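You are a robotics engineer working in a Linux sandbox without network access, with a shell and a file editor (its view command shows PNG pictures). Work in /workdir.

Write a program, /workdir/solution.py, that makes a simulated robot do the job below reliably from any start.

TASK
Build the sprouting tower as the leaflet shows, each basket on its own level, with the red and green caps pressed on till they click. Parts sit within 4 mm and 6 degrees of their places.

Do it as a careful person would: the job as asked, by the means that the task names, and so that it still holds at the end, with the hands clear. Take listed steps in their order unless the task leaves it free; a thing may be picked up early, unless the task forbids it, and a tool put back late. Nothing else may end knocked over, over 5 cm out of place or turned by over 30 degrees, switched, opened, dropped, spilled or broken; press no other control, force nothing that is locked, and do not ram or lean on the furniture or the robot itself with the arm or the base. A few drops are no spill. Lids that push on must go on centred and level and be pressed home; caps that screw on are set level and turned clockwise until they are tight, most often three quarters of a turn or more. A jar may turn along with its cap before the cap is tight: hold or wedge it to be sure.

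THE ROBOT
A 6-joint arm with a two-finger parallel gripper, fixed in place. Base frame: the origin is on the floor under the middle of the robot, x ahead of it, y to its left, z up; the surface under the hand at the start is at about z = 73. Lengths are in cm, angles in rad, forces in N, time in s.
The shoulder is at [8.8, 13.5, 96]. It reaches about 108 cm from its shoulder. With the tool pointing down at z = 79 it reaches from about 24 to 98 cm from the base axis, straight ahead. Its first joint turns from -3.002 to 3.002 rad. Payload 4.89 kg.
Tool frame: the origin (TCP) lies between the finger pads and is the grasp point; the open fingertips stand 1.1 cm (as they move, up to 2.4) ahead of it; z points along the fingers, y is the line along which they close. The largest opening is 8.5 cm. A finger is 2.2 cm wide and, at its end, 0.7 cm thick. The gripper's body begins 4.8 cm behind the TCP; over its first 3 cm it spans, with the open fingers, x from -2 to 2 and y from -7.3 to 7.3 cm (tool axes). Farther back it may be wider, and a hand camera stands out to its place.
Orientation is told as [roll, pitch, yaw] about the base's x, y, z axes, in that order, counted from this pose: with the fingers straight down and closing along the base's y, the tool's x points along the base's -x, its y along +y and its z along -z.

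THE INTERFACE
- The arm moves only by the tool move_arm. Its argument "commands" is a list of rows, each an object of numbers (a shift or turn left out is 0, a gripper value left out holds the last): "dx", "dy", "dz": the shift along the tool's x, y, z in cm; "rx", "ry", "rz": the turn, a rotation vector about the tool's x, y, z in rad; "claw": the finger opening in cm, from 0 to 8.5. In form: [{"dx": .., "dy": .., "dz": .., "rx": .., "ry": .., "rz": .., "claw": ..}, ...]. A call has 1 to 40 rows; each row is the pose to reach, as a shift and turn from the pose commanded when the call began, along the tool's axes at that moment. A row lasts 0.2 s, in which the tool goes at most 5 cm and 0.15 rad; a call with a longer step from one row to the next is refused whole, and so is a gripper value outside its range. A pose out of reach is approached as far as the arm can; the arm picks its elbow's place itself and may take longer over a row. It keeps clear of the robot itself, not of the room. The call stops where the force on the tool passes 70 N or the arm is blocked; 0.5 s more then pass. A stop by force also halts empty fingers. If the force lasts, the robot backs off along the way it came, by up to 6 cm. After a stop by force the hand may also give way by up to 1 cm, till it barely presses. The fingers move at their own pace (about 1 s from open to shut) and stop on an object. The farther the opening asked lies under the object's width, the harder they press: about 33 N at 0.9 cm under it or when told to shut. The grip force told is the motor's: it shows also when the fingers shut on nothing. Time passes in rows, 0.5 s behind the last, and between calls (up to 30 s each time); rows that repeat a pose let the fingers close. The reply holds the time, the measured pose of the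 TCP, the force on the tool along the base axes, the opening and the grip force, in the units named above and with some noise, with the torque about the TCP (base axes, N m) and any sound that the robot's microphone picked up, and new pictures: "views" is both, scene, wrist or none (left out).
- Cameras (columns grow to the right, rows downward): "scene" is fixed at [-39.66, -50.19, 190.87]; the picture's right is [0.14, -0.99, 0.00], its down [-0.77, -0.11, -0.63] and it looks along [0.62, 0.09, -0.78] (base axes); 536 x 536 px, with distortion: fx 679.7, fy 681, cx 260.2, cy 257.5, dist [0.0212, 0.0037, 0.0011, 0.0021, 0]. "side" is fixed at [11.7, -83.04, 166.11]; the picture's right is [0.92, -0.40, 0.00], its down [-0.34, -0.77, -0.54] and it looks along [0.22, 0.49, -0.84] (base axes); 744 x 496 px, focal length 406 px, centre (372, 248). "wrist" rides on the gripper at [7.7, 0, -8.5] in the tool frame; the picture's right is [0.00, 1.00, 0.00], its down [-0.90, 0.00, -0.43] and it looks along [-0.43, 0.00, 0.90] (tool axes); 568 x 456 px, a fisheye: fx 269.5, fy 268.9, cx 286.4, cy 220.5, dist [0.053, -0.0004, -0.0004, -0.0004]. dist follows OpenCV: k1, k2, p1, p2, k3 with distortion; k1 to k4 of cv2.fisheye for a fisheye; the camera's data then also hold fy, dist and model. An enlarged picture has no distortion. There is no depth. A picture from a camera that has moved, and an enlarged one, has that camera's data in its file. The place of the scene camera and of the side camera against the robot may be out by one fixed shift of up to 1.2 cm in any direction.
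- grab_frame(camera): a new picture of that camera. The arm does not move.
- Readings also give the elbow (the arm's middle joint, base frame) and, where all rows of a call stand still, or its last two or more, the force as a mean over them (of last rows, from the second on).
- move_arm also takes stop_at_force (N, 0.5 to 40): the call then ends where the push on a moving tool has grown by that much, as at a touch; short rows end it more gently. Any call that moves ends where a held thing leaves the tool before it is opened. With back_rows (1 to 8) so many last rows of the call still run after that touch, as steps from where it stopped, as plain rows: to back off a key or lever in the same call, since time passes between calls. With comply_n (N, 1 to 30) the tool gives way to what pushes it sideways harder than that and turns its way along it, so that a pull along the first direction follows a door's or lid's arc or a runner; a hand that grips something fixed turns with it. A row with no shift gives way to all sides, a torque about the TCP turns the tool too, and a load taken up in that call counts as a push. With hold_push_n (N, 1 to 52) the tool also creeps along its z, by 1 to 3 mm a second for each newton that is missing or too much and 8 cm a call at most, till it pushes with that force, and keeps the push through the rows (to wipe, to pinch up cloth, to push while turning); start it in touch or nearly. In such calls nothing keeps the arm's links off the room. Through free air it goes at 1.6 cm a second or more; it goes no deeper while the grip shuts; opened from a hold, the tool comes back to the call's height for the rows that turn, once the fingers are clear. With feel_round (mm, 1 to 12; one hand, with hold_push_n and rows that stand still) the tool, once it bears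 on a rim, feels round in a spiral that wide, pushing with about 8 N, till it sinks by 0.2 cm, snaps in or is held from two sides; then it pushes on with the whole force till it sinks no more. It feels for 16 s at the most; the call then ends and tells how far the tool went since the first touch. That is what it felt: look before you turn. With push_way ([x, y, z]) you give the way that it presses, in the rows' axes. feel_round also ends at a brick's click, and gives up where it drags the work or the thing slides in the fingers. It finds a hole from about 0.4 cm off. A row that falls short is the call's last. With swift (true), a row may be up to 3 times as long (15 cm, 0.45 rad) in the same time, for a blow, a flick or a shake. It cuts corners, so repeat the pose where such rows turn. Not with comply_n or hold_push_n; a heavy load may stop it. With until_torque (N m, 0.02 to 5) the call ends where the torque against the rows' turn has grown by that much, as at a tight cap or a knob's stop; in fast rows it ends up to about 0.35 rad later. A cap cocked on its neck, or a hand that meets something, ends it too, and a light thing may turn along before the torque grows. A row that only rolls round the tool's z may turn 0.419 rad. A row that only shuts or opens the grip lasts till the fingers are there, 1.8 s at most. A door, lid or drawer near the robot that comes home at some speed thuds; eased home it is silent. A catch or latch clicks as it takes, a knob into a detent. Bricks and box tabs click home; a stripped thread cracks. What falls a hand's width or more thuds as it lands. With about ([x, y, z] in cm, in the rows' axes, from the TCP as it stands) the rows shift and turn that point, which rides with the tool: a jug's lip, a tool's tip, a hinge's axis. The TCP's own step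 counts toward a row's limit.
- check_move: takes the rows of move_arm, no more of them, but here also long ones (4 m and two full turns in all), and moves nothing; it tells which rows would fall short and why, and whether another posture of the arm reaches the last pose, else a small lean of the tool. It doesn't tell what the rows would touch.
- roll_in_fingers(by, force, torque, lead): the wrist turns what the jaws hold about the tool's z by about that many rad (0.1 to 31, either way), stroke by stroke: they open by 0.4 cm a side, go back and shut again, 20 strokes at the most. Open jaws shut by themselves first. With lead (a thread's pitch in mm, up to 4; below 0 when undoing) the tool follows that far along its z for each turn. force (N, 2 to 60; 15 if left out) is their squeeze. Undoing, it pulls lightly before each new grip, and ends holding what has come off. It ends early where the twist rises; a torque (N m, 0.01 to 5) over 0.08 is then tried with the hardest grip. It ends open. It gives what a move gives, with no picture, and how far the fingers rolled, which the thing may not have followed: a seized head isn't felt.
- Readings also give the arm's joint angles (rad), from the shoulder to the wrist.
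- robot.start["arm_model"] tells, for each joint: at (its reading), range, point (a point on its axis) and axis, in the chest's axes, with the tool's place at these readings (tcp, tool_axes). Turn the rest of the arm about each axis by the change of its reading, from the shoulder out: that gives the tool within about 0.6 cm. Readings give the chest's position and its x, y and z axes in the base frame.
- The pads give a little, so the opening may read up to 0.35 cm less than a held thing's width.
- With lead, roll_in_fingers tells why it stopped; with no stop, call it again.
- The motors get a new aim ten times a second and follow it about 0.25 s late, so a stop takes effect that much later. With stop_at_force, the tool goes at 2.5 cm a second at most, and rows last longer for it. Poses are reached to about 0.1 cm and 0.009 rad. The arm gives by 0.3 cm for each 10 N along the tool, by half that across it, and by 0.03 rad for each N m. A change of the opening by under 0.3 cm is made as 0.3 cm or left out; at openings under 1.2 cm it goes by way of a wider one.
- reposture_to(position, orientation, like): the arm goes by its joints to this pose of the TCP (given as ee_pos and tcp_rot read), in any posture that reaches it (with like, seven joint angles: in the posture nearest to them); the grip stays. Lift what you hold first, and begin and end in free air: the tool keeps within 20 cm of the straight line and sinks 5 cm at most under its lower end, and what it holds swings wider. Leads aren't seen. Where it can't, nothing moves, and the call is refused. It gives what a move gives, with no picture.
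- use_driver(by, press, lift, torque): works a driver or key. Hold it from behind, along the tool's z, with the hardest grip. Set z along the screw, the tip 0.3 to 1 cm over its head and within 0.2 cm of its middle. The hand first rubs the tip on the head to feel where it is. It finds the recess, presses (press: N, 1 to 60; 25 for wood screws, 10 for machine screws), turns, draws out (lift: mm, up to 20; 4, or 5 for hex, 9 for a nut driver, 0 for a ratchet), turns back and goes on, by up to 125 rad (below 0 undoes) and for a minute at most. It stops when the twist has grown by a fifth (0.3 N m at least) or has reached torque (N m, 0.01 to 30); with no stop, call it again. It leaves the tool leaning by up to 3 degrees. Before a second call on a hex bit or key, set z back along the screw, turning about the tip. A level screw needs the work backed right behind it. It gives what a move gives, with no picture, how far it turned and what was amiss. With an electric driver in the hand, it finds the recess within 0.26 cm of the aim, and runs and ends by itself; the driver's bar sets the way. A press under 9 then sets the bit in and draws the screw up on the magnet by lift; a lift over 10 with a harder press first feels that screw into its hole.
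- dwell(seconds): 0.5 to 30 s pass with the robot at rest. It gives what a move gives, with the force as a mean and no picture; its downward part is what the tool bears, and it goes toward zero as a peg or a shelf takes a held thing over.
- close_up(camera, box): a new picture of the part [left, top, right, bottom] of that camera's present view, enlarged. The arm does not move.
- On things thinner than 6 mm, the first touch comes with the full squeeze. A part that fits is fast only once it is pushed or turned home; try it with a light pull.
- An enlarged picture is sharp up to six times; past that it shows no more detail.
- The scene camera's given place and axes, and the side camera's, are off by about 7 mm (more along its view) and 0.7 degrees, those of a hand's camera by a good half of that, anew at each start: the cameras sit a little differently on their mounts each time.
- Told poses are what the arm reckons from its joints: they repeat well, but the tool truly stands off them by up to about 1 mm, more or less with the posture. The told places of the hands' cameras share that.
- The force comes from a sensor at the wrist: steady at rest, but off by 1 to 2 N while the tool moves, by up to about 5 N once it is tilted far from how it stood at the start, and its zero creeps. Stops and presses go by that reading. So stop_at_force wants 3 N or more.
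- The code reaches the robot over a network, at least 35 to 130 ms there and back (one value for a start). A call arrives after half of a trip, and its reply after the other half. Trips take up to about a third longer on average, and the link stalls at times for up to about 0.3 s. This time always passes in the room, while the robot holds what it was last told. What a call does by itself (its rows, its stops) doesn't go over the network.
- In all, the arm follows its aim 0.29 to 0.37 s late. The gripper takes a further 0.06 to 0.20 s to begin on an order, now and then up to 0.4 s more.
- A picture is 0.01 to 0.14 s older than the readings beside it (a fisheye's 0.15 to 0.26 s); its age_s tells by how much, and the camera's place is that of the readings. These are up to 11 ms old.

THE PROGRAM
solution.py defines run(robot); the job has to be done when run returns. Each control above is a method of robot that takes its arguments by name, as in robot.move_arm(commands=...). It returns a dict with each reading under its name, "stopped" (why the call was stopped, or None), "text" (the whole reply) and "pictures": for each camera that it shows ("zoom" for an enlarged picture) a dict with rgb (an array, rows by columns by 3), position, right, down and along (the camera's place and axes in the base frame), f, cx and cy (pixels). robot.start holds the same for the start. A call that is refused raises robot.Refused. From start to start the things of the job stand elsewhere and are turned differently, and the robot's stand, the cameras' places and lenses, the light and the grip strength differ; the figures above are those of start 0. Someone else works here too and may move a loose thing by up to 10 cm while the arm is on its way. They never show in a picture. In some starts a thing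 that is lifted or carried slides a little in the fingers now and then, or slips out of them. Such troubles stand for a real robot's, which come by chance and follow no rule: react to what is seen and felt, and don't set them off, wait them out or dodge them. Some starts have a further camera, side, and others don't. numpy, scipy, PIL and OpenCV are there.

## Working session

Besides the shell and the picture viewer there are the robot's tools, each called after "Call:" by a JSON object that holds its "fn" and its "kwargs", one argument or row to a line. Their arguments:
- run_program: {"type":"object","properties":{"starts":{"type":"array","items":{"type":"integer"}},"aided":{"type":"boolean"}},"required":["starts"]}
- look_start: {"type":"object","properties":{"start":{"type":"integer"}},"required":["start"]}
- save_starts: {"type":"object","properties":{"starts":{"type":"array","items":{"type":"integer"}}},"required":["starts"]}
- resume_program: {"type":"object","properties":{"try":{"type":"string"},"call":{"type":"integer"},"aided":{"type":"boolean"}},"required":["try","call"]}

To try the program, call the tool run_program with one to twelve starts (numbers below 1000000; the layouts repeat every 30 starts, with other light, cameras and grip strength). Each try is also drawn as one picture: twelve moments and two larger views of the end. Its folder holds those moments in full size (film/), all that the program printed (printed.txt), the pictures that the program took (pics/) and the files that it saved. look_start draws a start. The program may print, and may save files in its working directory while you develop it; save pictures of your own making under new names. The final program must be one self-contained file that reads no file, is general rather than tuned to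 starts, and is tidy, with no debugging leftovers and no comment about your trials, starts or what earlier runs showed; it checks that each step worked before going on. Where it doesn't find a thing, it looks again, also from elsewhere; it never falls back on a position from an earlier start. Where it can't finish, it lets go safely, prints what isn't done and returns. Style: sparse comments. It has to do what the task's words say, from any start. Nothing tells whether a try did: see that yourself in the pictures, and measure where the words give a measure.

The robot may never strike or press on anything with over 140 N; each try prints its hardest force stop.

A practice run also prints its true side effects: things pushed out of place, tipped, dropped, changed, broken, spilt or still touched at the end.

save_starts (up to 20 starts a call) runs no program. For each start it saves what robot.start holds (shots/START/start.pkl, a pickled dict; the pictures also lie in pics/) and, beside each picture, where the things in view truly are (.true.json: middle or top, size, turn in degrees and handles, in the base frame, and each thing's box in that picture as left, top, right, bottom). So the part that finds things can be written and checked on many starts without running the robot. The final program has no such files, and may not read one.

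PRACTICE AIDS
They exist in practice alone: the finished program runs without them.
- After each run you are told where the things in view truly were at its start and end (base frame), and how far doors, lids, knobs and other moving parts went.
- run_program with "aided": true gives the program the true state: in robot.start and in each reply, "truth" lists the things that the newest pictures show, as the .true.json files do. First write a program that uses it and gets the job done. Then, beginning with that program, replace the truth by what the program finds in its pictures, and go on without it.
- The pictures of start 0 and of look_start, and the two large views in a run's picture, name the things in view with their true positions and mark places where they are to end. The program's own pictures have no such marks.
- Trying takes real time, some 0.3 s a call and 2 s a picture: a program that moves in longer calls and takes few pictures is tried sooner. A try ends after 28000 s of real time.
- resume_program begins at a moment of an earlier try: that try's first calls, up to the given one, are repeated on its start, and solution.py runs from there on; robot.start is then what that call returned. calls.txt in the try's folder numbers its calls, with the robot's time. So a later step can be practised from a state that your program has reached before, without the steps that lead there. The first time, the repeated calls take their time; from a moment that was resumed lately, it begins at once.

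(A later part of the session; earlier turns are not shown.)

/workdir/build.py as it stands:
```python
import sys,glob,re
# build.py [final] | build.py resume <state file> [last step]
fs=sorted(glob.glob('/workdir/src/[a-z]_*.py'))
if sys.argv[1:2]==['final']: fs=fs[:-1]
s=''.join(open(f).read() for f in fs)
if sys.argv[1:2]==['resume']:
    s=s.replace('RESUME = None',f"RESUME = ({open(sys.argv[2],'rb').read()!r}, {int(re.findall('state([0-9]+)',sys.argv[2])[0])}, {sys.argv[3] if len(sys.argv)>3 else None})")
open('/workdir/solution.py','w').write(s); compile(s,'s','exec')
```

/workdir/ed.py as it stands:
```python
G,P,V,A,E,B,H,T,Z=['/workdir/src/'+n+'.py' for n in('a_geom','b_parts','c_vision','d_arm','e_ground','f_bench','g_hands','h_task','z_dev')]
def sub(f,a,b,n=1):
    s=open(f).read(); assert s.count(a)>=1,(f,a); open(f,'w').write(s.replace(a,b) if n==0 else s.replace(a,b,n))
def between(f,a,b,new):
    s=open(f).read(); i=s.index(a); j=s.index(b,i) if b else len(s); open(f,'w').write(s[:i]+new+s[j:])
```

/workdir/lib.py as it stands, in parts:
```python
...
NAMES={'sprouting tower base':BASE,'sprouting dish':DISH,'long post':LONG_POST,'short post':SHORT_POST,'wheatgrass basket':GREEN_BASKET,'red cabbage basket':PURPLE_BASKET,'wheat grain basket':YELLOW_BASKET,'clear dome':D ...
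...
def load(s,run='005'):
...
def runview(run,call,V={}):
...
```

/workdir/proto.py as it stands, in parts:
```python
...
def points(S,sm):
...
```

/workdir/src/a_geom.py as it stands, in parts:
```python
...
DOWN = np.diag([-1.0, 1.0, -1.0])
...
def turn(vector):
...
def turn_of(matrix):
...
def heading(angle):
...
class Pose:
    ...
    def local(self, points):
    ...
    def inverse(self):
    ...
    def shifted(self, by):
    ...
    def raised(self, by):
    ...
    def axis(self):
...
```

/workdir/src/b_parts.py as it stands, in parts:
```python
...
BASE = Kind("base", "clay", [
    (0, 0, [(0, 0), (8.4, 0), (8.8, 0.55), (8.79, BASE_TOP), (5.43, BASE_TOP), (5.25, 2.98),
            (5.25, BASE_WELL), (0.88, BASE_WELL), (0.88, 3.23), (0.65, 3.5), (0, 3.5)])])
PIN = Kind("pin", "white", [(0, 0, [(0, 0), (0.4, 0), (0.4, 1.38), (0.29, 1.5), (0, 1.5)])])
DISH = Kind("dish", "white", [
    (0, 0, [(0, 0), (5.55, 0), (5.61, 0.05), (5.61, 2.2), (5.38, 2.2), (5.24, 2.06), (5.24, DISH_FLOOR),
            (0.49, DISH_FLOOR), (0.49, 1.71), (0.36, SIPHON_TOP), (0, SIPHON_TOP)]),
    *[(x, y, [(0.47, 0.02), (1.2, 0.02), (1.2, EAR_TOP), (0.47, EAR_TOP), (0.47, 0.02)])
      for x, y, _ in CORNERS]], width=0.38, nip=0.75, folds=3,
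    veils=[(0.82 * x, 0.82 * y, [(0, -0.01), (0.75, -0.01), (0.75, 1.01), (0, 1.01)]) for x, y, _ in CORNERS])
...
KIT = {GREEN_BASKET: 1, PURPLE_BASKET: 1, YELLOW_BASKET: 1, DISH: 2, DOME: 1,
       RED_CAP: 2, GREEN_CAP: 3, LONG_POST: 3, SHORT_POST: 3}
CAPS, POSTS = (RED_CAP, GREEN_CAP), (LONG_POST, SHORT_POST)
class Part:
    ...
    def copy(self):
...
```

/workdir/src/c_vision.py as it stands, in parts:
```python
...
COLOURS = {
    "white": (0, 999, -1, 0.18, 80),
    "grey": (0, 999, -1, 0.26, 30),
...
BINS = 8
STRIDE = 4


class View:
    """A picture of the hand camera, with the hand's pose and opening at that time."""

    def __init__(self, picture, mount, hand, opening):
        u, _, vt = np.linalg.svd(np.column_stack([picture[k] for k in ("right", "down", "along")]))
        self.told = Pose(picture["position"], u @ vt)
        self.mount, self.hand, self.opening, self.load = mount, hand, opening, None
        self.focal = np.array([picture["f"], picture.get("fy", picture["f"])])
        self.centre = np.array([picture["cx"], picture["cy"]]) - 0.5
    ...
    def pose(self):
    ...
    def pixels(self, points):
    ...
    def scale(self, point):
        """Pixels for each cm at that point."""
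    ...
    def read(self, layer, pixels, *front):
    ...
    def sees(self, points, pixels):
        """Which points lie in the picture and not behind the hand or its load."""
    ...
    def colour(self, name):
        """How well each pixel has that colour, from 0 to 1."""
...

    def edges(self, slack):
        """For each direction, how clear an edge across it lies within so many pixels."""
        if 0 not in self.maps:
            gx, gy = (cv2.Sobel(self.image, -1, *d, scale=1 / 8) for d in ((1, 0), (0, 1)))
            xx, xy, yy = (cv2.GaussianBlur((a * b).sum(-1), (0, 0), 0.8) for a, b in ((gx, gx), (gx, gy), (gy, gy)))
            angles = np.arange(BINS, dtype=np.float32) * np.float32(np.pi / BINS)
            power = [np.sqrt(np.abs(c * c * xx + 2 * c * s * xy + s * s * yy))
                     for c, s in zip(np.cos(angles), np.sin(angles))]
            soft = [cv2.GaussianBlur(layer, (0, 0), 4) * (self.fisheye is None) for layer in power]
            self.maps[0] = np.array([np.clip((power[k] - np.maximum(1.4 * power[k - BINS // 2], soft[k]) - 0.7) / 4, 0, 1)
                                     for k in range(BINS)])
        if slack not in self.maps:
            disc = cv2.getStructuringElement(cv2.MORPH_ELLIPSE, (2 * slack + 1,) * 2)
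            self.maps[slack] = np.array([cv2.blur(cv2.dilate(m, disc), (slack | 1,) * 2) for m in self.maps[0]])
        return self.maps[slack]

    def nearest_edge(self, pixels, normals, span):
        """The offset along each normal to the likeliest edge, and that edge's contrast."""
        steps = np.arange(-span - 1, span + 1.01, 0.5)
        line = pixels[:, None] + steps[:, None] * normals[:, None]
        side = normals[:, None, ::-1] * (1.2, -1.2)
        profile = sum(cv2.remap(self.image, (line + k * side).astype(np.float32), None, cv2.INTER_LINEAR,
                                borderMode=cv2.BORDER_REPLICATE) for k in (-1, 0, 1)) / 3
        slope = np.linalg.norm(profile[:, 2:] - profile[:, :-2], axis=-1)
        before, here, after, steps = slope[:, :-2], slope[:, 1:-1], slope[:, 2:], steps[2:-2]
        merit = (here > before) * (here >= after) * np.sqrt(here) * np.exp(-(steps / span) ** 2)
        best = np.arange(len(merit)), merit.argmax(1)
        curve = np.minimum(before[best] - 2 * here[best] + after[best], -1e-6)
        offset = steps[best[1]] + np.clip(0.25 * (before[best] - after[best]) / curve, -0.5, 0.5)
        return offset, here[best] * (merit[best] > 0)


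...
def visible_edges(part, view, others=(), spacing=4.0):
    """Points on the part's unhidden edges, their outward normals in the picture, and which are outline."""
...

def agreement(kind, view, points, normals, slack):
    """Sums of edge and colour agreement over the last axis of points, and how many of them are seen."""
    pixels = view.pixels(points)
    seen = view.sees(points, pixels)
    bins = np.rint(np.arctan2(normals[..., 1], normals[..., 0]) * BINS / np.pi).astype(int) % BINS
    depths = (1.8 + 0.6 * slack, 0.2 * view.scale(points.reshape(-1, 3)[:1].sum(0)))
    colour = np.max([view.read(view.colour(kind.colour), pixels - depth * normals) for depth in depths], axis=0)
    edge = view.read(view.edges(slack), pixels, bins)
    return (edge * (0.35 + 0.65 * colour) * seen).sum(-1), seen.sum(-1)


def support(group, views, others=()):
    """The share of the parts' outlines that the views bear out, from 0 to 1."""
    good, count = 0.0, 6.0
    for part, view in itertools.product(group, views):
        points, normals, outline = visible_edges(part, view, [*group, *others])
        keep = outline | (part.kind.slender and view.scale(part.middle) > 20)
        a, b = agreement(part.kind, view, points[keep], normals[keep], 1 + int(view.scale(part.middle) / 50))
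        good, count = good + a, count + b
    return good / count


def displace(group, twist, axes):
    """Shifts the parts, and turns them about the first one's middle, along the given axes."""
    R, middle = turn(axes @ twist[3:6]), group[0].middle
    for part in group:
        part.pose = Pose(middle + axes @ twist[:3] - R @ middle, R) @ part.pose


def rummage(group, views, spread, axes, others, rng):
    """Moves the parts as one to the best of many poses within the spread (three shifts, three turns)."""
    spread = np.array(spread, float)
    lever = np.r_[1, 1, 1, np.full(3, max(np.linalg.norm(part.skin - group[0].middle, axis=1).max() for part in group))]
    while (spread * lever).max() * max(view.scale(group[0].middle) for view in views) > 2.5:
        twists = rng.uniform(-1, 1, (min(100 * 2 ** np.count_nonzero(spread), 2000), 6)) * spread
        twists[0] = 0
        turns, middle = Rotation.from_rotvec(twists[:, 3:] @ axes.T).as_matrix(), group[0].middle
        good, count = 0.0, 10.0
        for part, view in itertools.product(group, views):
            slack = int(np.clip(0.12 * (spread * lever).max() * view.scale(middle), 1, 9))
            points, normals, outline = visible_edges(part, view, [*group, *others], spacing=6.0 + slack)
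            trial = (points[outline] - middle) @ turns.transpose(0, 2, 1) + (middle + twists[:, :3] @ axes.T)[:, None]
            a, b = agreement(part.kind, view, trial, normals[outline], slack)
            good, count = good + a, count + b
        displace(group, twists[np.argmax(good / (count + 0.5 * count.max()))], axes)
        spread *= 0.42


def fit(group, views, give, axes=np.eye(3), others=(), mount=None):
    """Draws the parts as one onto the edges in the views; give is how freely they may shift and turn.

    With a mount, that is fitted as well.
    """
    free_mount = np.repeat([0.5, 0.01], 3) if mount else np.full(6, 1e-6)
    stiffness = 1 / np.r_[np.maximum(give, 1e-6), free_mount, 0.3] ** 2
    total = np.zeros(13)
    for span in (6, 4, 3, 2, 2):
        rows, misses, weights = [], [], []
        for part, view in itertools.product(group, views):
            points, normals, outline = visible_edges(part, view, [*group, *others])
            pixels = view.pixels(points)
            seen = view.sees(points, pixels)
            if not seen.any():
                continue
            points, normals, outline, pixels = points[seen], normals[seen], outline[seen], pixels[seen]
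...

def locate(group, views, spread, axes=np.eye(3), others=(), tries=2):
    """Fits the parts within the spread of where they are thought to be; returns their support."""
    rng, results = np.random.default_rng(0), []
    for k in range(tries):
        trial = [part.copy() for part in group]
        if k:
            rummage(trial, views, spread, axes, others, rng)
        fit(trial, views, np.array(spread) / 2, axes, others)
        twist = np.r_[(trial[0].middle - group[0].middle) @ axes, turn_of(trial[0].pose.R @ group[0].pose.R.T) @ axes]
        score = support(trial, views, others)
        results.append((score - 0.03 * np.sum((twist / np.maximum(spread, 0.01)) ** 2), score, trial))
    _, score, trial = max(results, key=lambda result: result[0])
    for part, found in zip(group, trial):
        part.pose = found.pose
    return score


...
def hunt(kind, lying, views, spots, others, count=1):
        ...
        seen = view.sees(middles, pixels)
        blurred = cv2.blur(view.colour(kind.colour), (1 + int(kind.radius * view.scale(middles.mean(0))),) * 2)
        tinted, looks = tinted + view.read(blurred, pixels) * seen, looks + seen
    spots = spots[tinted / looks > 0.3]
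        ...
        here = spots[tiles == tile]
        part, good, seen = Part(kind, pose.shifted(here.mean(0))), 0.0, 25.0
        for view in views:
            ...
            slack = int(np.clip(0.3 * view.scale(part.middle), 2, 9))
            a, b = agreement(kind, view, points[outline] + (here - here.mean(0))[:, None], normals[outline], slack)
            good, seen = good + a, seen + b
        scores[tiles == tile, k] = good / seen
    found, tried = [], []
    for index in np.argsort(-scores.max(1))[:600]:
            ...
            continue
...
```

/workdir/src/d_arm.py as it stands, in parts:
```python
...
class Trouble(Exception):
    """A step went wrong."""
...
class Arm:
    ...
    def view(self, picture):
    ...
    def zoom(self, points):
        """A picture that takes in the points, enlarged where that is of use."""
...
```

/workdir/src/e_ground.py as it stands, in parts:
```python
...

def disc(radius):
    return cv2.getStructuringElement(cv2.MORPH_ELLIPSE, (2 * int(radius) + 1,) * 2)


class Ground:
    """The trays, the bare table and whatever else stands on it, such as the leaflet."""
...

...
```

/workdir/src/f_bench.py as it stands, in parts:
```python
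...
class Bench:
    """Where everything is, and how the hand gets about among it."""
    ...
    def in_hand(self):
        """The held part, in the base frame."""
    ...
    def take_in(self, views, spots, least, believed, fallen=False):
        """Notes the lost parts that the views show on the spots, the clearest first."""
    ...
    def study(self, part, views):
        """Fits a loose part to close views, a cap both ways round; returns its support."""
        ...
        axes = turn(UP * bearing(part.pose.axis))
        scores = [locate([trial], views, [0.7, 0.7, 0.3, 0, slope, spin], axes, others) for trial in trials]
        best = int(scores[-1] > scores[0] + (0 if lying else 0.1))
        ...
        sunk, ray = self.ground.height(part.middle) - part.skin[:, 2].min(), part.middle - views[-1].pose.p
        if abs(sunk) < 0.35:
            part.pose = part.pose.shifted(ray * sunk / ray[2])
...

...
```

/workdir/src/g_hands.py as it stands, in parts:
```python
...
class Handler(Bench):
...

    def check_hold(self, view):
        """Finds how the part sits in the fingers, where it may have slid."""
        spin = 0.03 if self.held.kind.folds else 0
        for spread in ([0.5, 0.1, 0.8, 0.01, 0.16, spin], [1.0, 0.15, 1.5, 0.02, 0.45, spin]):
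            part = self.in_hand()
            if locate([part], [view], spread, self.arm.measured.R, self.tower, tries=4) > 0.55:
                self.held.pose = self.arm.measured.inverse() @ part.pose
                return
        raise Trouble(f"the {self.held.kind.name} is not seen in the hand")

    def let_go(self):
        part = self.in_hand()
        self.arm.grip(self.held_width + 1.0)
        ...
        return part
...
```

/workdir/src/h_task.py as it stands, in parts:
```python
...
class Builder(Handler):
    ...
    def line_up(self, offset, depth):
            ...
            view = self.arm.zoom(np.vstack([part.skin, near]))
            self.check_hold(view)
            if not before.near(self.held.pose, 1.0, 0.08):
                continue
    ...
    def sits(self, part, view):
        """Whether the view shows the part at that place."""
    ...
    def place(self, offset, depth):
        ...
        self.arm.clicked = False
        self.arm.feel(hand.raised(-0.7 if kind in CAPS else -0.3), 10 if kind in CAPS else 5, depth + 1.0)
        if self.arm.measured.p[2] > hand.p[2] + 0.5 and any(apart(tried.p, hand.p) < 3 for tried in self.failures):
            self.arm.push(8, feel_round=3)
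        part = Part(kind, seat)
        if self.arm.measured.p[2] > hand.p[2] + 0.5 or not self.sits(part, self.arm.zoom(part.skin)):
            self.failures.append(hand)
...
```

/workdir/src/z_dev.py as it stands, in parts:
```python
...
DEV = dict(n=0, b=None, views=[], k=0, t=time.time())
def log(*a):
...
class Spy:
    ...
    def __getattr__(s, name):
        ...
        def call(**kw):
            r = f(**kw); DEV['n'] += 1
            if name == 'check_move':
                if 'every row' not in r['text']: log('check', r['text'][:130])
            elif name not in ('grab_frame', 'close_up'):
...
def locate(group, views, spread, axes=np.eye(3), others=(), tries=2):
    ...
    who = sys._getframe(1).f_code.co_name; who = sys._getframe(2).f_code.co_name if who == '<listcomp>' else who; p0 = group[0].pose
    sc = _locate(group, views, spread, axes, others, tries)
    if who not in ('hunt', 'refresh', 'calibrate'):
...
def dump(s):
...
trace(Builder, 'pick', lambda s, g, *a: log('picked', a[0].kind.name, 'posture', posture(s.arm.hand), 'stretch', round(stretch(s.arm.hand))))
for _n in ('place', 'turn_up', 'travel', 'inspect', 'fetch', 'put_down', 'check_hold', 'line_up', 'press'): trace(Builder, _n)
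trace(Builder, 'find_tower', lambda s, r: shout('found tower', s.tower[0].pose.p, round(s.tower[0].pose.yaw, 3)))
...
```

```bash
cd /workdir && python - <<'E'
from ed import *
sub(V,'"white": (0, 999, -1, 0.18, 80)','"white": (0, 999, -1, 0.18, 45)')
between(V,"    def edges(self","    def nearest_edge",'''    def edges(self, slack, close):
        """For each direction, how clear an edge across it lies within so many pixels.

        On a close part, smooth shading is steep enough to pass for an edge, and is taken out.
        """
        if (0, close) not in self.maps:
            gx, gy = (cv2.Sobel(self.image, -1, *d, scale=1 / 8) for d in ((1, 0), (0, 1)))
            xx, xy, yy = (cv2.GaussianBlur((a * b).sum(-1), (0, 0), 0.8) for a, b in ((gx, gx), (gx, gy), (gy, gy)))
            angles = np.arange(BINS, dtype=np.float32) * np.float32(np.pi / BINS)
            power = np.array([np.sqrt(np.abs(c * c * xx + 2 * c * s * xy + s * s * yy))
                              for c, s in zip(np.cos(angles), np.sin(angles))])
            floor = 1.4 * np.roll(power, BINS // 2, axis=0)
            if close:
                floor = np.maximum(floor, [cv2.GaussianBlur(layer, (0, 0), 4) for layer in power])
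            self.maps[0, close] = np.clip((power - floor - 0.7) / 4, 0, 1)
        if (slack, close) not in self.maps:
            self.maps[slack, close] = np.array([cv2.blur(cv2.dilate(layer, disc(slack)), (slack | 1,) * 2)
                                                for layer in self.maps[0, close]])
        return self.maps[slack, close]

''')
between(E,"def disc(","class Ground","")
sub(V,"class View:",'''def disc(radius):
    return cv2.getStructuringElement(cv2.MORPH_ELLIPSE, (2 * int(radius) + 1,) * 2)


class View:''')
sub(V,"STRIDE = 4\n","STRIDE = 4\nCLOSE = 16\n")
sub(V,'''    depths = (1.8 + 0.6 * slack, 0.2 * view.scale(points.reshape(-1, 3)[:1].sum(0)))
''','''    scale = view.scale(points.reshape(-1, 3)[:1].sum(0))
    depths = (1.8 + 0.6 * slack, 0.2 * scale)
''')
sub(V,"def agreement(kind, view, points, normals, slack):","def agreement(part, view, points, normals, slack):")
sub(V,"    scale = view.scale(points.reshape(-1, 3)[:1].sum(0))\n","    scale = view.scale(part.middle)\n")
sub(V,"view.colour(kind.colour), pixels - depth","view.colour(part.kind.colour), pixels - depth")
sub(V,"view.edges(slack)","view.edges(slack, bool(scale > CLOSE))")
sub(V,"agreement(part.kind, view","agreement(part, view",0)
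sub(V,"agreement(kind, view, points[outline] +","agreement(part, view, points[outline] +")
sub(V,"view.scale(part.middle) > 20)","view.scale(part.middle) > CLOSE)")
sub(V,"def rummage(",'''def displacement(part, home, axes):
    """The shift and turn along the axes that take a part from its home to where it is."""
    return np.r_[(part.middle - home.middle) @ axes, turn_of(part.pose.R @ home.pose.R.T) @ axes]


def rummage(''')
sub(V,'''others=(), mount=None):
    """Draws the parts as one onto the edges in the views; give is how freely they may shift and turn.
''','''others=(), home=None, mount=None):
    """Draws the parts as one onto the edges in the views; give is how freely the first may leave its home.
''')
sub(V,"    total = np.zeros(13)\n","    total = np.r_[displacement(group[0], home or group[0], axes), np.zeros(7)]\n")
between(V,"def locate(","    _, score, trial = max",'''def locate(group, views, spread, axes=np.eye(3), others=(), tries=2, give=None):
    """Fits the parts within the spread of where they are thought to be; returns their support."""
    rng, results, spread = np.random.default_rng(0), [], np.array(spread, float)
    for k in range(tries):
        trial = [part.copy() for part in group]
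        if k > 1:
            displace(trial, rng.uniform(-0.7, 0.7, 6) * spread, axes)
        if k:
            rummage(trial, views, spread if k == 1 else spread / 2, axes, others, rng)
        fit(trial, views, spread / 2 if give is None else give, axes, others, group[0])
        score, strain = support(trial, views, others), displacement(trial[0], group[0], axes) / np.maximum(spread, 0.01)
        results.append((score - 0.03 * strain @ strain, score, trial))
''')
sub(Z,"tries=2):","tries=2, give=None):"); sub(Z,"others, tries)","others, tries, give)")
E
cat > t9.py <<'E'
from lib import *
import re,collections
K={k.name:k for k in [*KIT,BASE,PIN]}
def build():
  D=[]
  for run in ('008_start0','008_start1','010_start1','010_start2','010_start3','010_start4'):
    states={int(f[-8:-4]):pickle.load(open(f,'rb')) for f in glob.glob(f'runs/{run}/state*.pkl')}; study=None; last=None; held=None
    for l in open(f'runs/{run}/log.txt'):
        if m:=re.match(r'\[(\d+)\]  fit study ([a-z ]+) 1 ([\d.]+) \[(.*?)\]',l):
            if last!=m[1]: study=np.array(m[4].split(),float); last=m[1]
        if m:=re.match(r'\[(\d+)\] move [\d.]+ t [\d.]+ \[(.*?)\]',l): at=np.array(m[2].split(),float)
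        if m:=re.match(r'\[(\d+)\] picked ([a-z ]+) posture \[(.*?)\]',l):
            j=np.array(m[3].split(),float); held=None
            if abs(j[3])+abs(j[4])<.05 and abs(study[2]-73.5)<.4: held=at[2]-73.5
        if (m:=re.match(r'\[(\d+)\]  fit check_hold ([a-z ]+) 1 ',l)) and held and K[m[2]].slender:
            c=int(m[1]); st=states[max(k for k in states if k<c)]; v=runview(run,c); tw=[Part(K[n],Pose(p,R)) for n,p,R in st['tower']]
            p=Part(K[m[2]],v.hand@Pose((0,0,held),DOWN)); s=locate([p],[v],[.25,.1,0,0,0,0],v.hand.R,tw)
            D.append((run,c,m[2],p.pose.p,p.pose.R,st['tower'])); held=None
            print(run[-8::7],c,m[2][:5],'%.2f'%s,v.hand.local(p.pose.p)[:2],end=' | ')
  pickle.dump(D,open('hold.pkl','wb'))
def test(spread,give,tries,part=0):
  rng=np.random.default_rng(0); R_=collections.defaultdict(list)
  for r,c,k,p,R,tw in pickle.load(open('hold.pkl','rb'))[part::2]:
    k=K[k]; v=runview(r,c); true=Part(k,Pose(p,R)); tw=[Part(K[n],Pose(a,b)) for n,a,b in tw]; H=v.hand.R
    for i in range(3):
        q=true.copy(); tw6=rng.normal(0,1,6)*[.05,.03,.03,0,.005,0]
        if i: tw6+=[0,0,-rng.uniform(.2,.8),0,0,0]
        displace([q],tw6,H)
        if i==2: Rr=turn(H[:,1]*rng.uniform(-.12,.12)); piv=v.hand((0,0,1.2)); q.pose=Pose(piv-Rr@piv,Rr)@q.pose
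        s=locate([q],[v],spread,H,tw,tries,give); d=v.hand.local(q.pose.p)-v.hand.local(true.pose.p)
        R_['cap' if k in CAPS else 'post',i].append((np.hypot(*d[:2]),abs(d[2]),np.degrees(np.arccos(min(1,q.pose.axis@true.pose.axis))),s))
  for key,x in sorted(R_.items()):
    x=np.array(x); print(key,len(x),'xy',np.percentile(x[:,0],[50,90,100]),'z',np.percentile(x[:,1],[50,90,100]),'deg',np.percentile(x[:,2],[50,100]),'sup',np.percentile(x[:,3],[0,20,50]))
if __name__=='__main__':
  if sys.argv[1]=='b': build()
  else: test(*eval(sys.argv[1]))
E
python t9.py b; echo; (python t9.py "[.5,.1,.8,.01,.16,0],[.02,.05,.05,.003,.006,0],4,0" > tmp/1.txt & python t9.py "[.5,.1,.8,.01,.16,0],[.02,.05,.05,.003,.006,0],4,1" > tmp/2.txt; wait; cat tmp/1.txt tmp/2.txt)
```

```text
80 53 long  0.77 [-0.08  0.01] | 80 71 long  0.86 [ 0.01 -0.01] | 80 89 long  0.92 [-0.03  0.03] | 80 218 red c 0.84 [ 0.02 -0.01] | 80 261 short 0.88 [-0.1   0.01] | 80 279 short 0.86 [-0.08 -0.03] | 80 297 short 0.80 [-0.04 -0.04] | 80 362 red c 0.42 [ 0.24 -0.02] | 80 448 green 0.92 [-0.06 -0.05] | 80 549 green 0.93 [ 0.03 -0.  ] | 80 615 green 0.90 [-0.   -0.01] | 81 70 long  0.86 [-0.07 -0.01] | 81 88 long  0.75 [-0.07 -0.01] | 81 162 long  0.77 [ 0.01 -0.01] | 81 312 red c 0.88 [-0.03  0.01] | 81 356 short 0.81 [-0.06  0.  ] | 81 374 short 0.79 [-0.04  0.  ] | 81 600 short 0.73 [-0.05  0.01] | 01 63 long  0.86 [-0.11 -0.01] | 01 82 long  0.79 [ 0.03 -0.01] | 01 101 long  0.73 [0.01 0.  ] | 01 244 red c 0.87 [-0.    0.01] | 01 289 short 0.79 [-0.08 -0.  ] | 01 308 short 0.65 [-0.12  0.01] | 01 327 short 0.69 [-0.13 -0.03] | 01 385 red c 0.89 [-0.05  0.01] | 01 473 green 0.86 [-0.03  0.02] | 01 521 green 0.52 [-0.19  0.  ] | 01 575 green 0.80 [ 0.07 -0.03] | 02 57 long  0.81 [0.05 0.  ] | 02 76 long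  0.80 [0.03 0.02] | 02 95 long  0.81 [0.13 0.03] | 02 208 red c 0.64 [-0.01  0.03] | 02 242 red c 0.72 [-0.06  0.01] | 02 295 short 0.78 [-0.01  0.07] | 02 437 red c 0.88 [0.01 0.01] | 02 526 green 0.87 [-0.03  0.01] | 02 575 green 0.92 [-0.02  0.02] | 02 623 green 0.89 [-0.06  0.02] | 03 59 long  0.84 [-0.05  0.02] | 03 78 long  0.89 [-0.06  0.06] | 03 97 long  0.80 [-0.03  0.  ] | 03 231 red c 0.84 [0.01 0.04] | 03 374 red c 0.89 [-0.03  0.04] | 03 495 green 0.92 [-0.02  0.07] | 03 549 green 0.93 [-0.02  0.06] | 03 642 green 0.87 [-0.01 -0.01] | 04 63 long  0.78 [-0.1  -0.07] | 
('cap', 0) 11 xy [0.02 0.03 0.04] z [0.02 0.05 0.06] deg [0.15 0.58] sup [0.67 0.84 0.87]
('cap', 1) 11 xy [0.08 0.1  0.13] z [0.12 0.15 0.24] deg [0.19 0.5 ] sup [0.65 0.83 0.86]
('cap', 2) 11 xy [0.08 0.13 0.21] z [0.11 0.18 0.18] deg [3.   6.05] sup [0.55 0.66 0.86]
('post', 0) 13 xy [0.05 0.07 0.08] z [0.03 0.07 0.08] deg [0.42 0.58] sup [0.74 0.77 0.85]
('post', 1) 13 xy [0.06 0.14 0.23] z [0.1  0.46 0.58] deg [0.42 1.18] sup [0.62 0.75 0.81]
('post', 2) 13 xy [0.09 0.33 0.71] z [0.11 0.41 0.51] deg [0.55 6.06] sup [0.49 0.68 0.78]
('cap', 0) 11 xy [0.03 0.05 0.08] z [0.03 0.07 0.07] deg [0.19 0.45] sup [0.44 0.72 0.88]
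('cap', 1) 11 xy [0.07 0.15 0.15] z [0.13 0.35 0.81] deg [0.15 0.42] sup [0.1  0.84 0.89]
('cap', 2) 11 xy [0.11 0.14 0.21] z [0.16 0.26 0.44] deg [2.55 5.92] sup [0.42 0.48 0.86]
('post', 0) 13 xy [0.04 0.07 0.08] z [0.03 0.05 0.06] deg [0.39 0.52] sup [0.66 0.79 0.81]
('post', 1) 13 xy [0.08 0.11 0.12] z [0.13 0.26 0.74] deg [0.39 0.51] sup [0.47 0.74 0.81]
('post', 2) 13 xy [0.23 0.62 0.72] z [0.14 0.59 0.67] deg [1.69 6.23] sup [0.5  0.55 0.68]
```

```bash
cd /workdir && python - <<'E'
from ed import *
between(V,"def agreement(","def displace(",'''def evidence(part, view, others, spacing, slack, moved=lambda points: points):
    """Sums over the part's edges of how well the view bears them out, and of how much of them it sees.

    moved may turn the points into a stack of trials; the sums are then given for each trial.
    """
    points, normals, outline = visible_edges(part, view, others, spacing)
    scale, weights = view.scale(part.middle), np.ones(len(points))
    bins = np.rint(np.arctan2(normals[:, 1], normals[:, 0]) * BINS / np.pi).astype(int) % BINS
    if part.kind.slender and scale > CLOSE:
        # Long sides look the same wherever the part slides along them, so the ends count for more.
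        weights = np.sqrt(len(bins) / BINS / np.bincount(bins)[bins])
    else:
        points, normals, bins, weights = points[outline], normals[outline], bins[outline], weights[outline]
    points = moved(points)
    pixels = view.pixels(points)
    seen = view.sees(points, pixels) * weights
    colour = np.max([view.read(view.colour(part.kind.colour), pixels - depth * normals)
                     for depth in (1.8 + 0.6 * slack, 0.2 * scale)], axis=0)
    edge = view.read(view.edges(slack, bool(scale > CLOSE)), pixels, bins)
    return np.array([(edge * (0.35 + 0.65 * colour) * seen).sum(-1), seen.sum(-1)])


def support(group, views, others=()):
    """The share of the parts' edges that the views bear out, from 0 to 1."""
    good, seen = sum(evidence(part, view, [*group, *others], 4.0, 1 + int(view.scale(part.middle) / 50))
                     for part, view in itertools.product(group, views))
    return good / (seen + 6)


''')
between(V,"        good, count = 0.0, 10.0\n","        spread *= 0.42",'''        shifts, sums = (middle + twists[:, :3] @ axes.T)[:, None], 0.0
        for part, view in itertools.product(group, views):
            slack = int(np.clip(0.12 * (spread * lever).max() * view.scale(middle), 1, 9))
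            sums = sums + evidence(part, view, [*group, *others], 6.0 + slack, slack,
                                   lambda points: (points - middle) @ turns.transpose(0, 2, 1) + shifts)
        good, seen = sums
        displace(group, twists[np.argmax(good / (seen + 0.5 * seen.max() + 15))], axes)
''')
between(V,"        part, good, seen = Part(kind, pose.shifted(here.mean(0)))","    found, tried = [], []",'''        part, shifts = Part(kind, pose.shifted(here.mean(0))), (here - here.mean(0))[:, None]
        good, seen = sum(evidence(part, view, (), 7.0, int(np.clip(0.3 * view.scale(part.middle), 2, 9)),
                                  lambda points: points + shifts) for view in views)
        scores[tiles == tile, k] = good / (seen + 25)
''')
E
cat > t9.sh <<'E'
python t9.py "$1,0" > tmp/1.txt & python t9.py "$1,1" > tmp/2.txt; wait; cat tmp/1.txt tmp/2.txt | sort
E
time bash t9.sh "[.5,.1,.8,.01,.16,0],[.02,.05,.05,.003,.006,0],4"
```

```text
('cap', 0) 11 xy [0.02 0.03 0.04] z [0.02 0.05 0.06] deg [0.14 0.58] sup [0.71 0.86 0.9 ]
('cap', 0) 11 xy [0.03 0.05 0.07] z [0.03 0.06 0.07] deg [0.19 0.45] sup [0.45 0.74 0.9 ]
('cap', 1) 11 xy [0.07 0.15 0.15] z [0.13 0.35 0.81] deg [0.15 0.41] sup [0.1  0.86 0.91]
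('cap', 1) 11 xy [0.08 0.1  0.13] z [0.12 0.15 0.25] deg [0.19 0.5 ] sup [0.69 0.85 0.88]
('cap', 2) 11 xy [0.08 0.13 0.22] z [0.11 0.18 0.18] deg [3.   6.11] sup [0.56 0.7  0.87]
('cap', 2) 11 xy [0.11 0.14 0.21] z [0.16 0.26 0.44] deg [2.55 5.92] sup [0.43 0.5  0.88]
('post', 0) 13 xy [0.04 0.07 0.08] z [0.03 0.05 0.06] deg [0.39 0.52] sup [0.65 0.75 0.79]
('post', 0) 13 xy [0.05 0.07 0.08] z [0.03 0.07 0.08] deg [0.42 0.58] sup [0.7  0.77 0.83]
('post', 1) 13 xy [0.06 0.1  0.15] z [0.1  0.23 0.58] deg [0.42 0.84] sup [0.52 0.75 0.82]
('post', 1) 13 xy [0.08 0.11 0.12] z [0.13 0.26 0.76] deg [0.38 0.5 ] sup [0.31 0.71 0.79]
('post', 2) 13 xy [0.09 0.34 0.71] z [0.14 0.5  0.66] deg [0.55 6.06] sup [0.41 0.57 0.74]
('post', 2) 13 xy [0.13 0.62 0.72] z [0.2  0.57 0.66] deg [1.63 6.23] sup [0.3  0.45 0.56]
real	0m42.794s
user	1m14.362s
sys	0m1.207s
```

```bash
cd /workdir && bash t9.sh "[.5,.1,.8,.01,.16,0],[.04,.05,.15,.003,.025,0],4" | grep -v "'cap', 1"; echo; bash t9.sh "[.5,.1,.8,.01,.16,0],[.04,.05,.15,.003,.025,0],10" | grep post
```

```text
('cap', 0) 11 xy [0.02 0.03 0.03] z [0.02 0.06 0.06] deg [1.04 1.5 ] sup [0.71 0.87 0.89]
('cap', 0) 11 xy [0.03 0.12 0.12] z [0.06 0.17 0.22] deg [0.47 3.61] sup [0.74 0.87 0.91]
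('cap', 2) 11 xy [0.03 0.04 0.05] z [0.03 0.07 0.11] deg [1.78 3.13] sup [0.71 0.86 0.88]
('cap', 2) 11 xy [0.04 0.09 0.15] z [0.05 0.18 0.2 ] deg [1.57 3.71] sup [0.75 0.88 0.91]
('post', 0) 13 xy [0.05 0.07 0.09] z [0.01 0.08 0.1 ] deg [0.42 0.52] sup [0.72 0.79 0.83]
('post', 0) 13 xy [0.05 0.07 0.12] z [0.02 0.04 0.05] deg [0.29 0.81] sup [0.7  0.74 0.79]
('post', 1) 13 xy [0.06 0.08 0.09] z [0.05 0.11 0.15] deg [0.43 0.74] sup [0.73 0.79 0.83]
('post', 1) 13 xy [0.07 0.09 0.12] z [0.05 0.11 0.18] deg [0.27 0.6 ] sup [0.71 0.73 0.79]
('post', 2) 13 xy [0.05 0.09 0.19] z [0.05 0.12 0.19] deg [0.3 1. ] sup [0.71 0.74 0.78]
('post', 2) 13 xy [0.06 0.09 0.11] z [0.02 0.11 0.18] deg [0.42 0.55] sup [0.72 0.8  0.83]

('post', 0) 13 xy [0.05 0.07 0.09] z [0.01 0.08 0.1 ] deg [0.42 0.52] sup [0.72 0.79 0.83]
('post', 0) 13 xy [0.05 0.07 0.12] z [0.02 0.04 0.05] deg [0.28 0.81] sup [0.7  0.74 0.79]
('post', 1) 13 xy [0.06 0.08 0.09] z [0.05 0.11 0.15] deg [0.43 0.74] sup [0.73 0.79 0.83]
('post', 1) 13 xy [0.07 0.09 0.12] z [0.05 0.11 0.18] deg [0.27 0.6 ] sup [0.71 0.73 0.79]
('post', 2) 13 xy [0.05 0.12 0.19] z [0.05 0.15 0.19] deg [0.3  1.01] sup [0.71 0.74 0.78]
('post', 2) 13 xy [0.06 0.09 0.11] z [0.02 0.11 0.18] deg [0.42 0.55] sup [0.72 0.8  0.83]
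```

```bash
cd /workdir && python - <<'E'
from ed import *
between(H,"    def check_hold","    def let_go",'''    def check_hold(self, view):
        """Finds how the part sits in the fingers, where it may have slid; tells whether it was seen."""
        spin = 0.03 if self.held.kind.folds else 0
        spread, give = np.array([[0.5, 0.1, 0.8, 0.01, 0.16, spin], [0.04, 0.05, 0.12, 0.003, 0.02, spin / 3]])
        for wider, tries in ((1, 4), (2.5, 12)):
            part = self.in_hand()
            if locate([part], [view], spread * wider, self.arm.measured.R, self.tower, tries, give * wider) > 0.55:
                self.held.pose = self.arm.measured.inverse() @ part.pose
                return True
        return False

''')
sub(T,'''            self.check_hold(view)
            if not before''','''            if not self.check_hold(view):
                raise Trouble(f"the {kind.name} is not seen in the hand")
            if not before''')
sub(T,"if self.arm.measured.p[2] > hand.p[2] + 0.5 and any","if self.arm.measured.p[2] > hand.p[2] + 0.7 and any")
sub(T,"if self.arm.measured.p[2] > hand.p[2] + 0.5 or not self.sits(part, self.arm.zoom(part.skin)):","if self.arm.measured.p[2] > hand.p[2] + 0.7 or not (kind.slender or self.sits(part, self.arm.zoom(part.skin))):")
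sub(T,"hand.raised(-0.7 if kind in CAPS else -0.3)","hand.raised(-0.8 if kind in CAPS else -0.5)")
sub(T,"kind in CAPS else 5, depth + 1.0)","kind in CAPS else 5, depth + 1.4)")
sub(B,"if abs(sunk) < 0.35:","if abs(sunk) < 0.7:")
sub(B,"[0.7, 0.7, 0.3, 0, slope, spin], axes, others)","[0.7, 0.7, 0.3, 0, slope, spin], axes, others,\n                         give=[0.3, 0.3, 0.03, 0, slope / 2, spin / 2])")
sub(Z,"            r = f(**kw); DEV['n'] += 1\n","            r = f(**kw); DEV['n'] += 1\n            if r.get('truth'): DEV['truth'] = r['truth']\n")
sub(Z,"RESUME = None\n",'''NAMES = {'dish': 'sprouting dish', 'green basket': 'wheatgrass basket', 'purple basket': 'red cabbage basket', 'yellow basket': 'wheat grain basket', 'dome': 'clear dome', 'red cap': 'siphon cap', 'green cap': 'post cap'}
def true_of(kind, near):
    L = [t for t in DEV.get('truth', []) if t['name'] == NAMES.get(kind.name, kind.name)]
    return min(L, key=lambda t: np.linalg.norm(t['centre'] - near)) if L else None
_hold = Handler.check_hold
def check_hold(s, view):
    a = s.in_hand(); r = _hold(s, view); b = s.in_hand(); t = true_of(a.kind, a.middle)
    if t and np.linalg.norm(t['centre'] - a.middle) < 4:
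        c = np.array(t['centre']) - (1.4 * heading(np.radians(t['yaw'] + 90)) if a.kind is DISH else 0)
        log(' TRUE hold', a.kind.name, 'slid', (c - a.middle) @ view.hand.R, 'left', (c - b.middle) @ view.hand.R, 'tilt', t['tilt'], 'est', round(np.degrees(b.pose.lean)))
    return r
Handler.check_hold = check_hold
_two = Bench.two_views
def two_views(s, c):
    r = _two(s, c)
    for k in set(s.lost): log(' TRUE lost', k.name, [(t['centre'], t['tilt']) for t in DEV.get('truth', []) if t['name'] == NAMES.get(k.name, k.name)])
    return r
Bench.two_views = two_views
RESUME = None
''')
sub(Z,"'put_down', 'check_hold', 'line_up'","'put_down', 'line_up'")
E
sed -i 's/F=take_stock(\(.*\),V\[:6\],sp,G); parts+=F/F=take_stock(\1,V[:6],sp,G); parts+=F/' c4.py; cat >> lib.py <<'E'

def take_stock(wanted,views,spots,others):
    b=Bench.__new__(Bench); b.lost=list(wanted); b.loose=[]; b.tower=list(others)
    b.take_in(views,spots,.8,lambda p:True); b.take_in(views,spots,.4,lambda p:True); return b.loose
E
(python c4.py 0 > tmp/c40.txt 2>&1 & python c4.py 1 > tmp/c41.txt 2>&1; wait; cat tmp/c40.txt tmp/c41.txt | cut -c1-230 | sed 's/(0.3)//g; s/\[.*//; s/green:.*dome/dome/'); python build.py
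```

```text
0 0.05  dome:0.94 red cap:0.91,0.90 green cap:0.91,0.88,0.79 long:0.94,0.91,0.89 short:0.84,0.83,0.77 
3 0.08  dome:0.97 red cap:0.92,0.81 green cap:0.90,0.90,0.89 long:0.96,0.90,0.91 short:0.71,0.63,0.61 
7 0.07  dome:0.95 red cap:0.94,0.94 green cap:0.92,0.89,0.86 long:0.92,0.87,0.80 short:0.75,0.72,0.67 
13 0.09  dome:0.94 red cap:0.95,0.94 green cap:0.89,0.89,0.87 long:0.90,0.84,0.77 short:0.80,0.71,0.64(0.6) 
17 0.08  dome: MISS red cap:0.90,0.89 green cap:0.92,0.89,0.82 long:0.88,0.88,0.87 short:0.78,0.78,0.72 
2 0.09  dome:0.89 red cap:0.90 MISS green cap:0.92,0.88,0.70 long:0.88,0.89,0.87 short:0.76,0.72,0.69 
1 0.08  dome:0.93 red cap:0.94,0.93 green cap:0.92,0.91,0.88 long:0.90,0.88,0.83 short:0.81,0.73,0.72 
4 0.17  dome:0.42? red cap:0.92,0.91 green cap:0.87,0.86,0.63 long:0.91,0.88,0.89 short:0.73,0.72,0.68 
10 0.12  dome:0.80 red cap:0.94,0.93 green cap:0.89,0.88,0.87 long:0.93,0.91,0.86 short:0.74,0.66,0.66 
16 0.06  dome:0.96 red cap:0.94,0.93 green cap:0.88,0.88,0.77 long:0.88,0.72,0.68 short:0.25?,0.83,0.83 
18 0.08  dome:0.95 red cap:0.91,0.89 green cap:0.94,0.91,0.81 long:0.88,0.84,0.81 short:0.80,0.76,0.71 
12 0.08  dome:0.96 red cap:0.87,0.78 green cap:0.91,0.91,0.90 long:0.83,0.77,0.78 short:0.74,0.74,0.68 
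```

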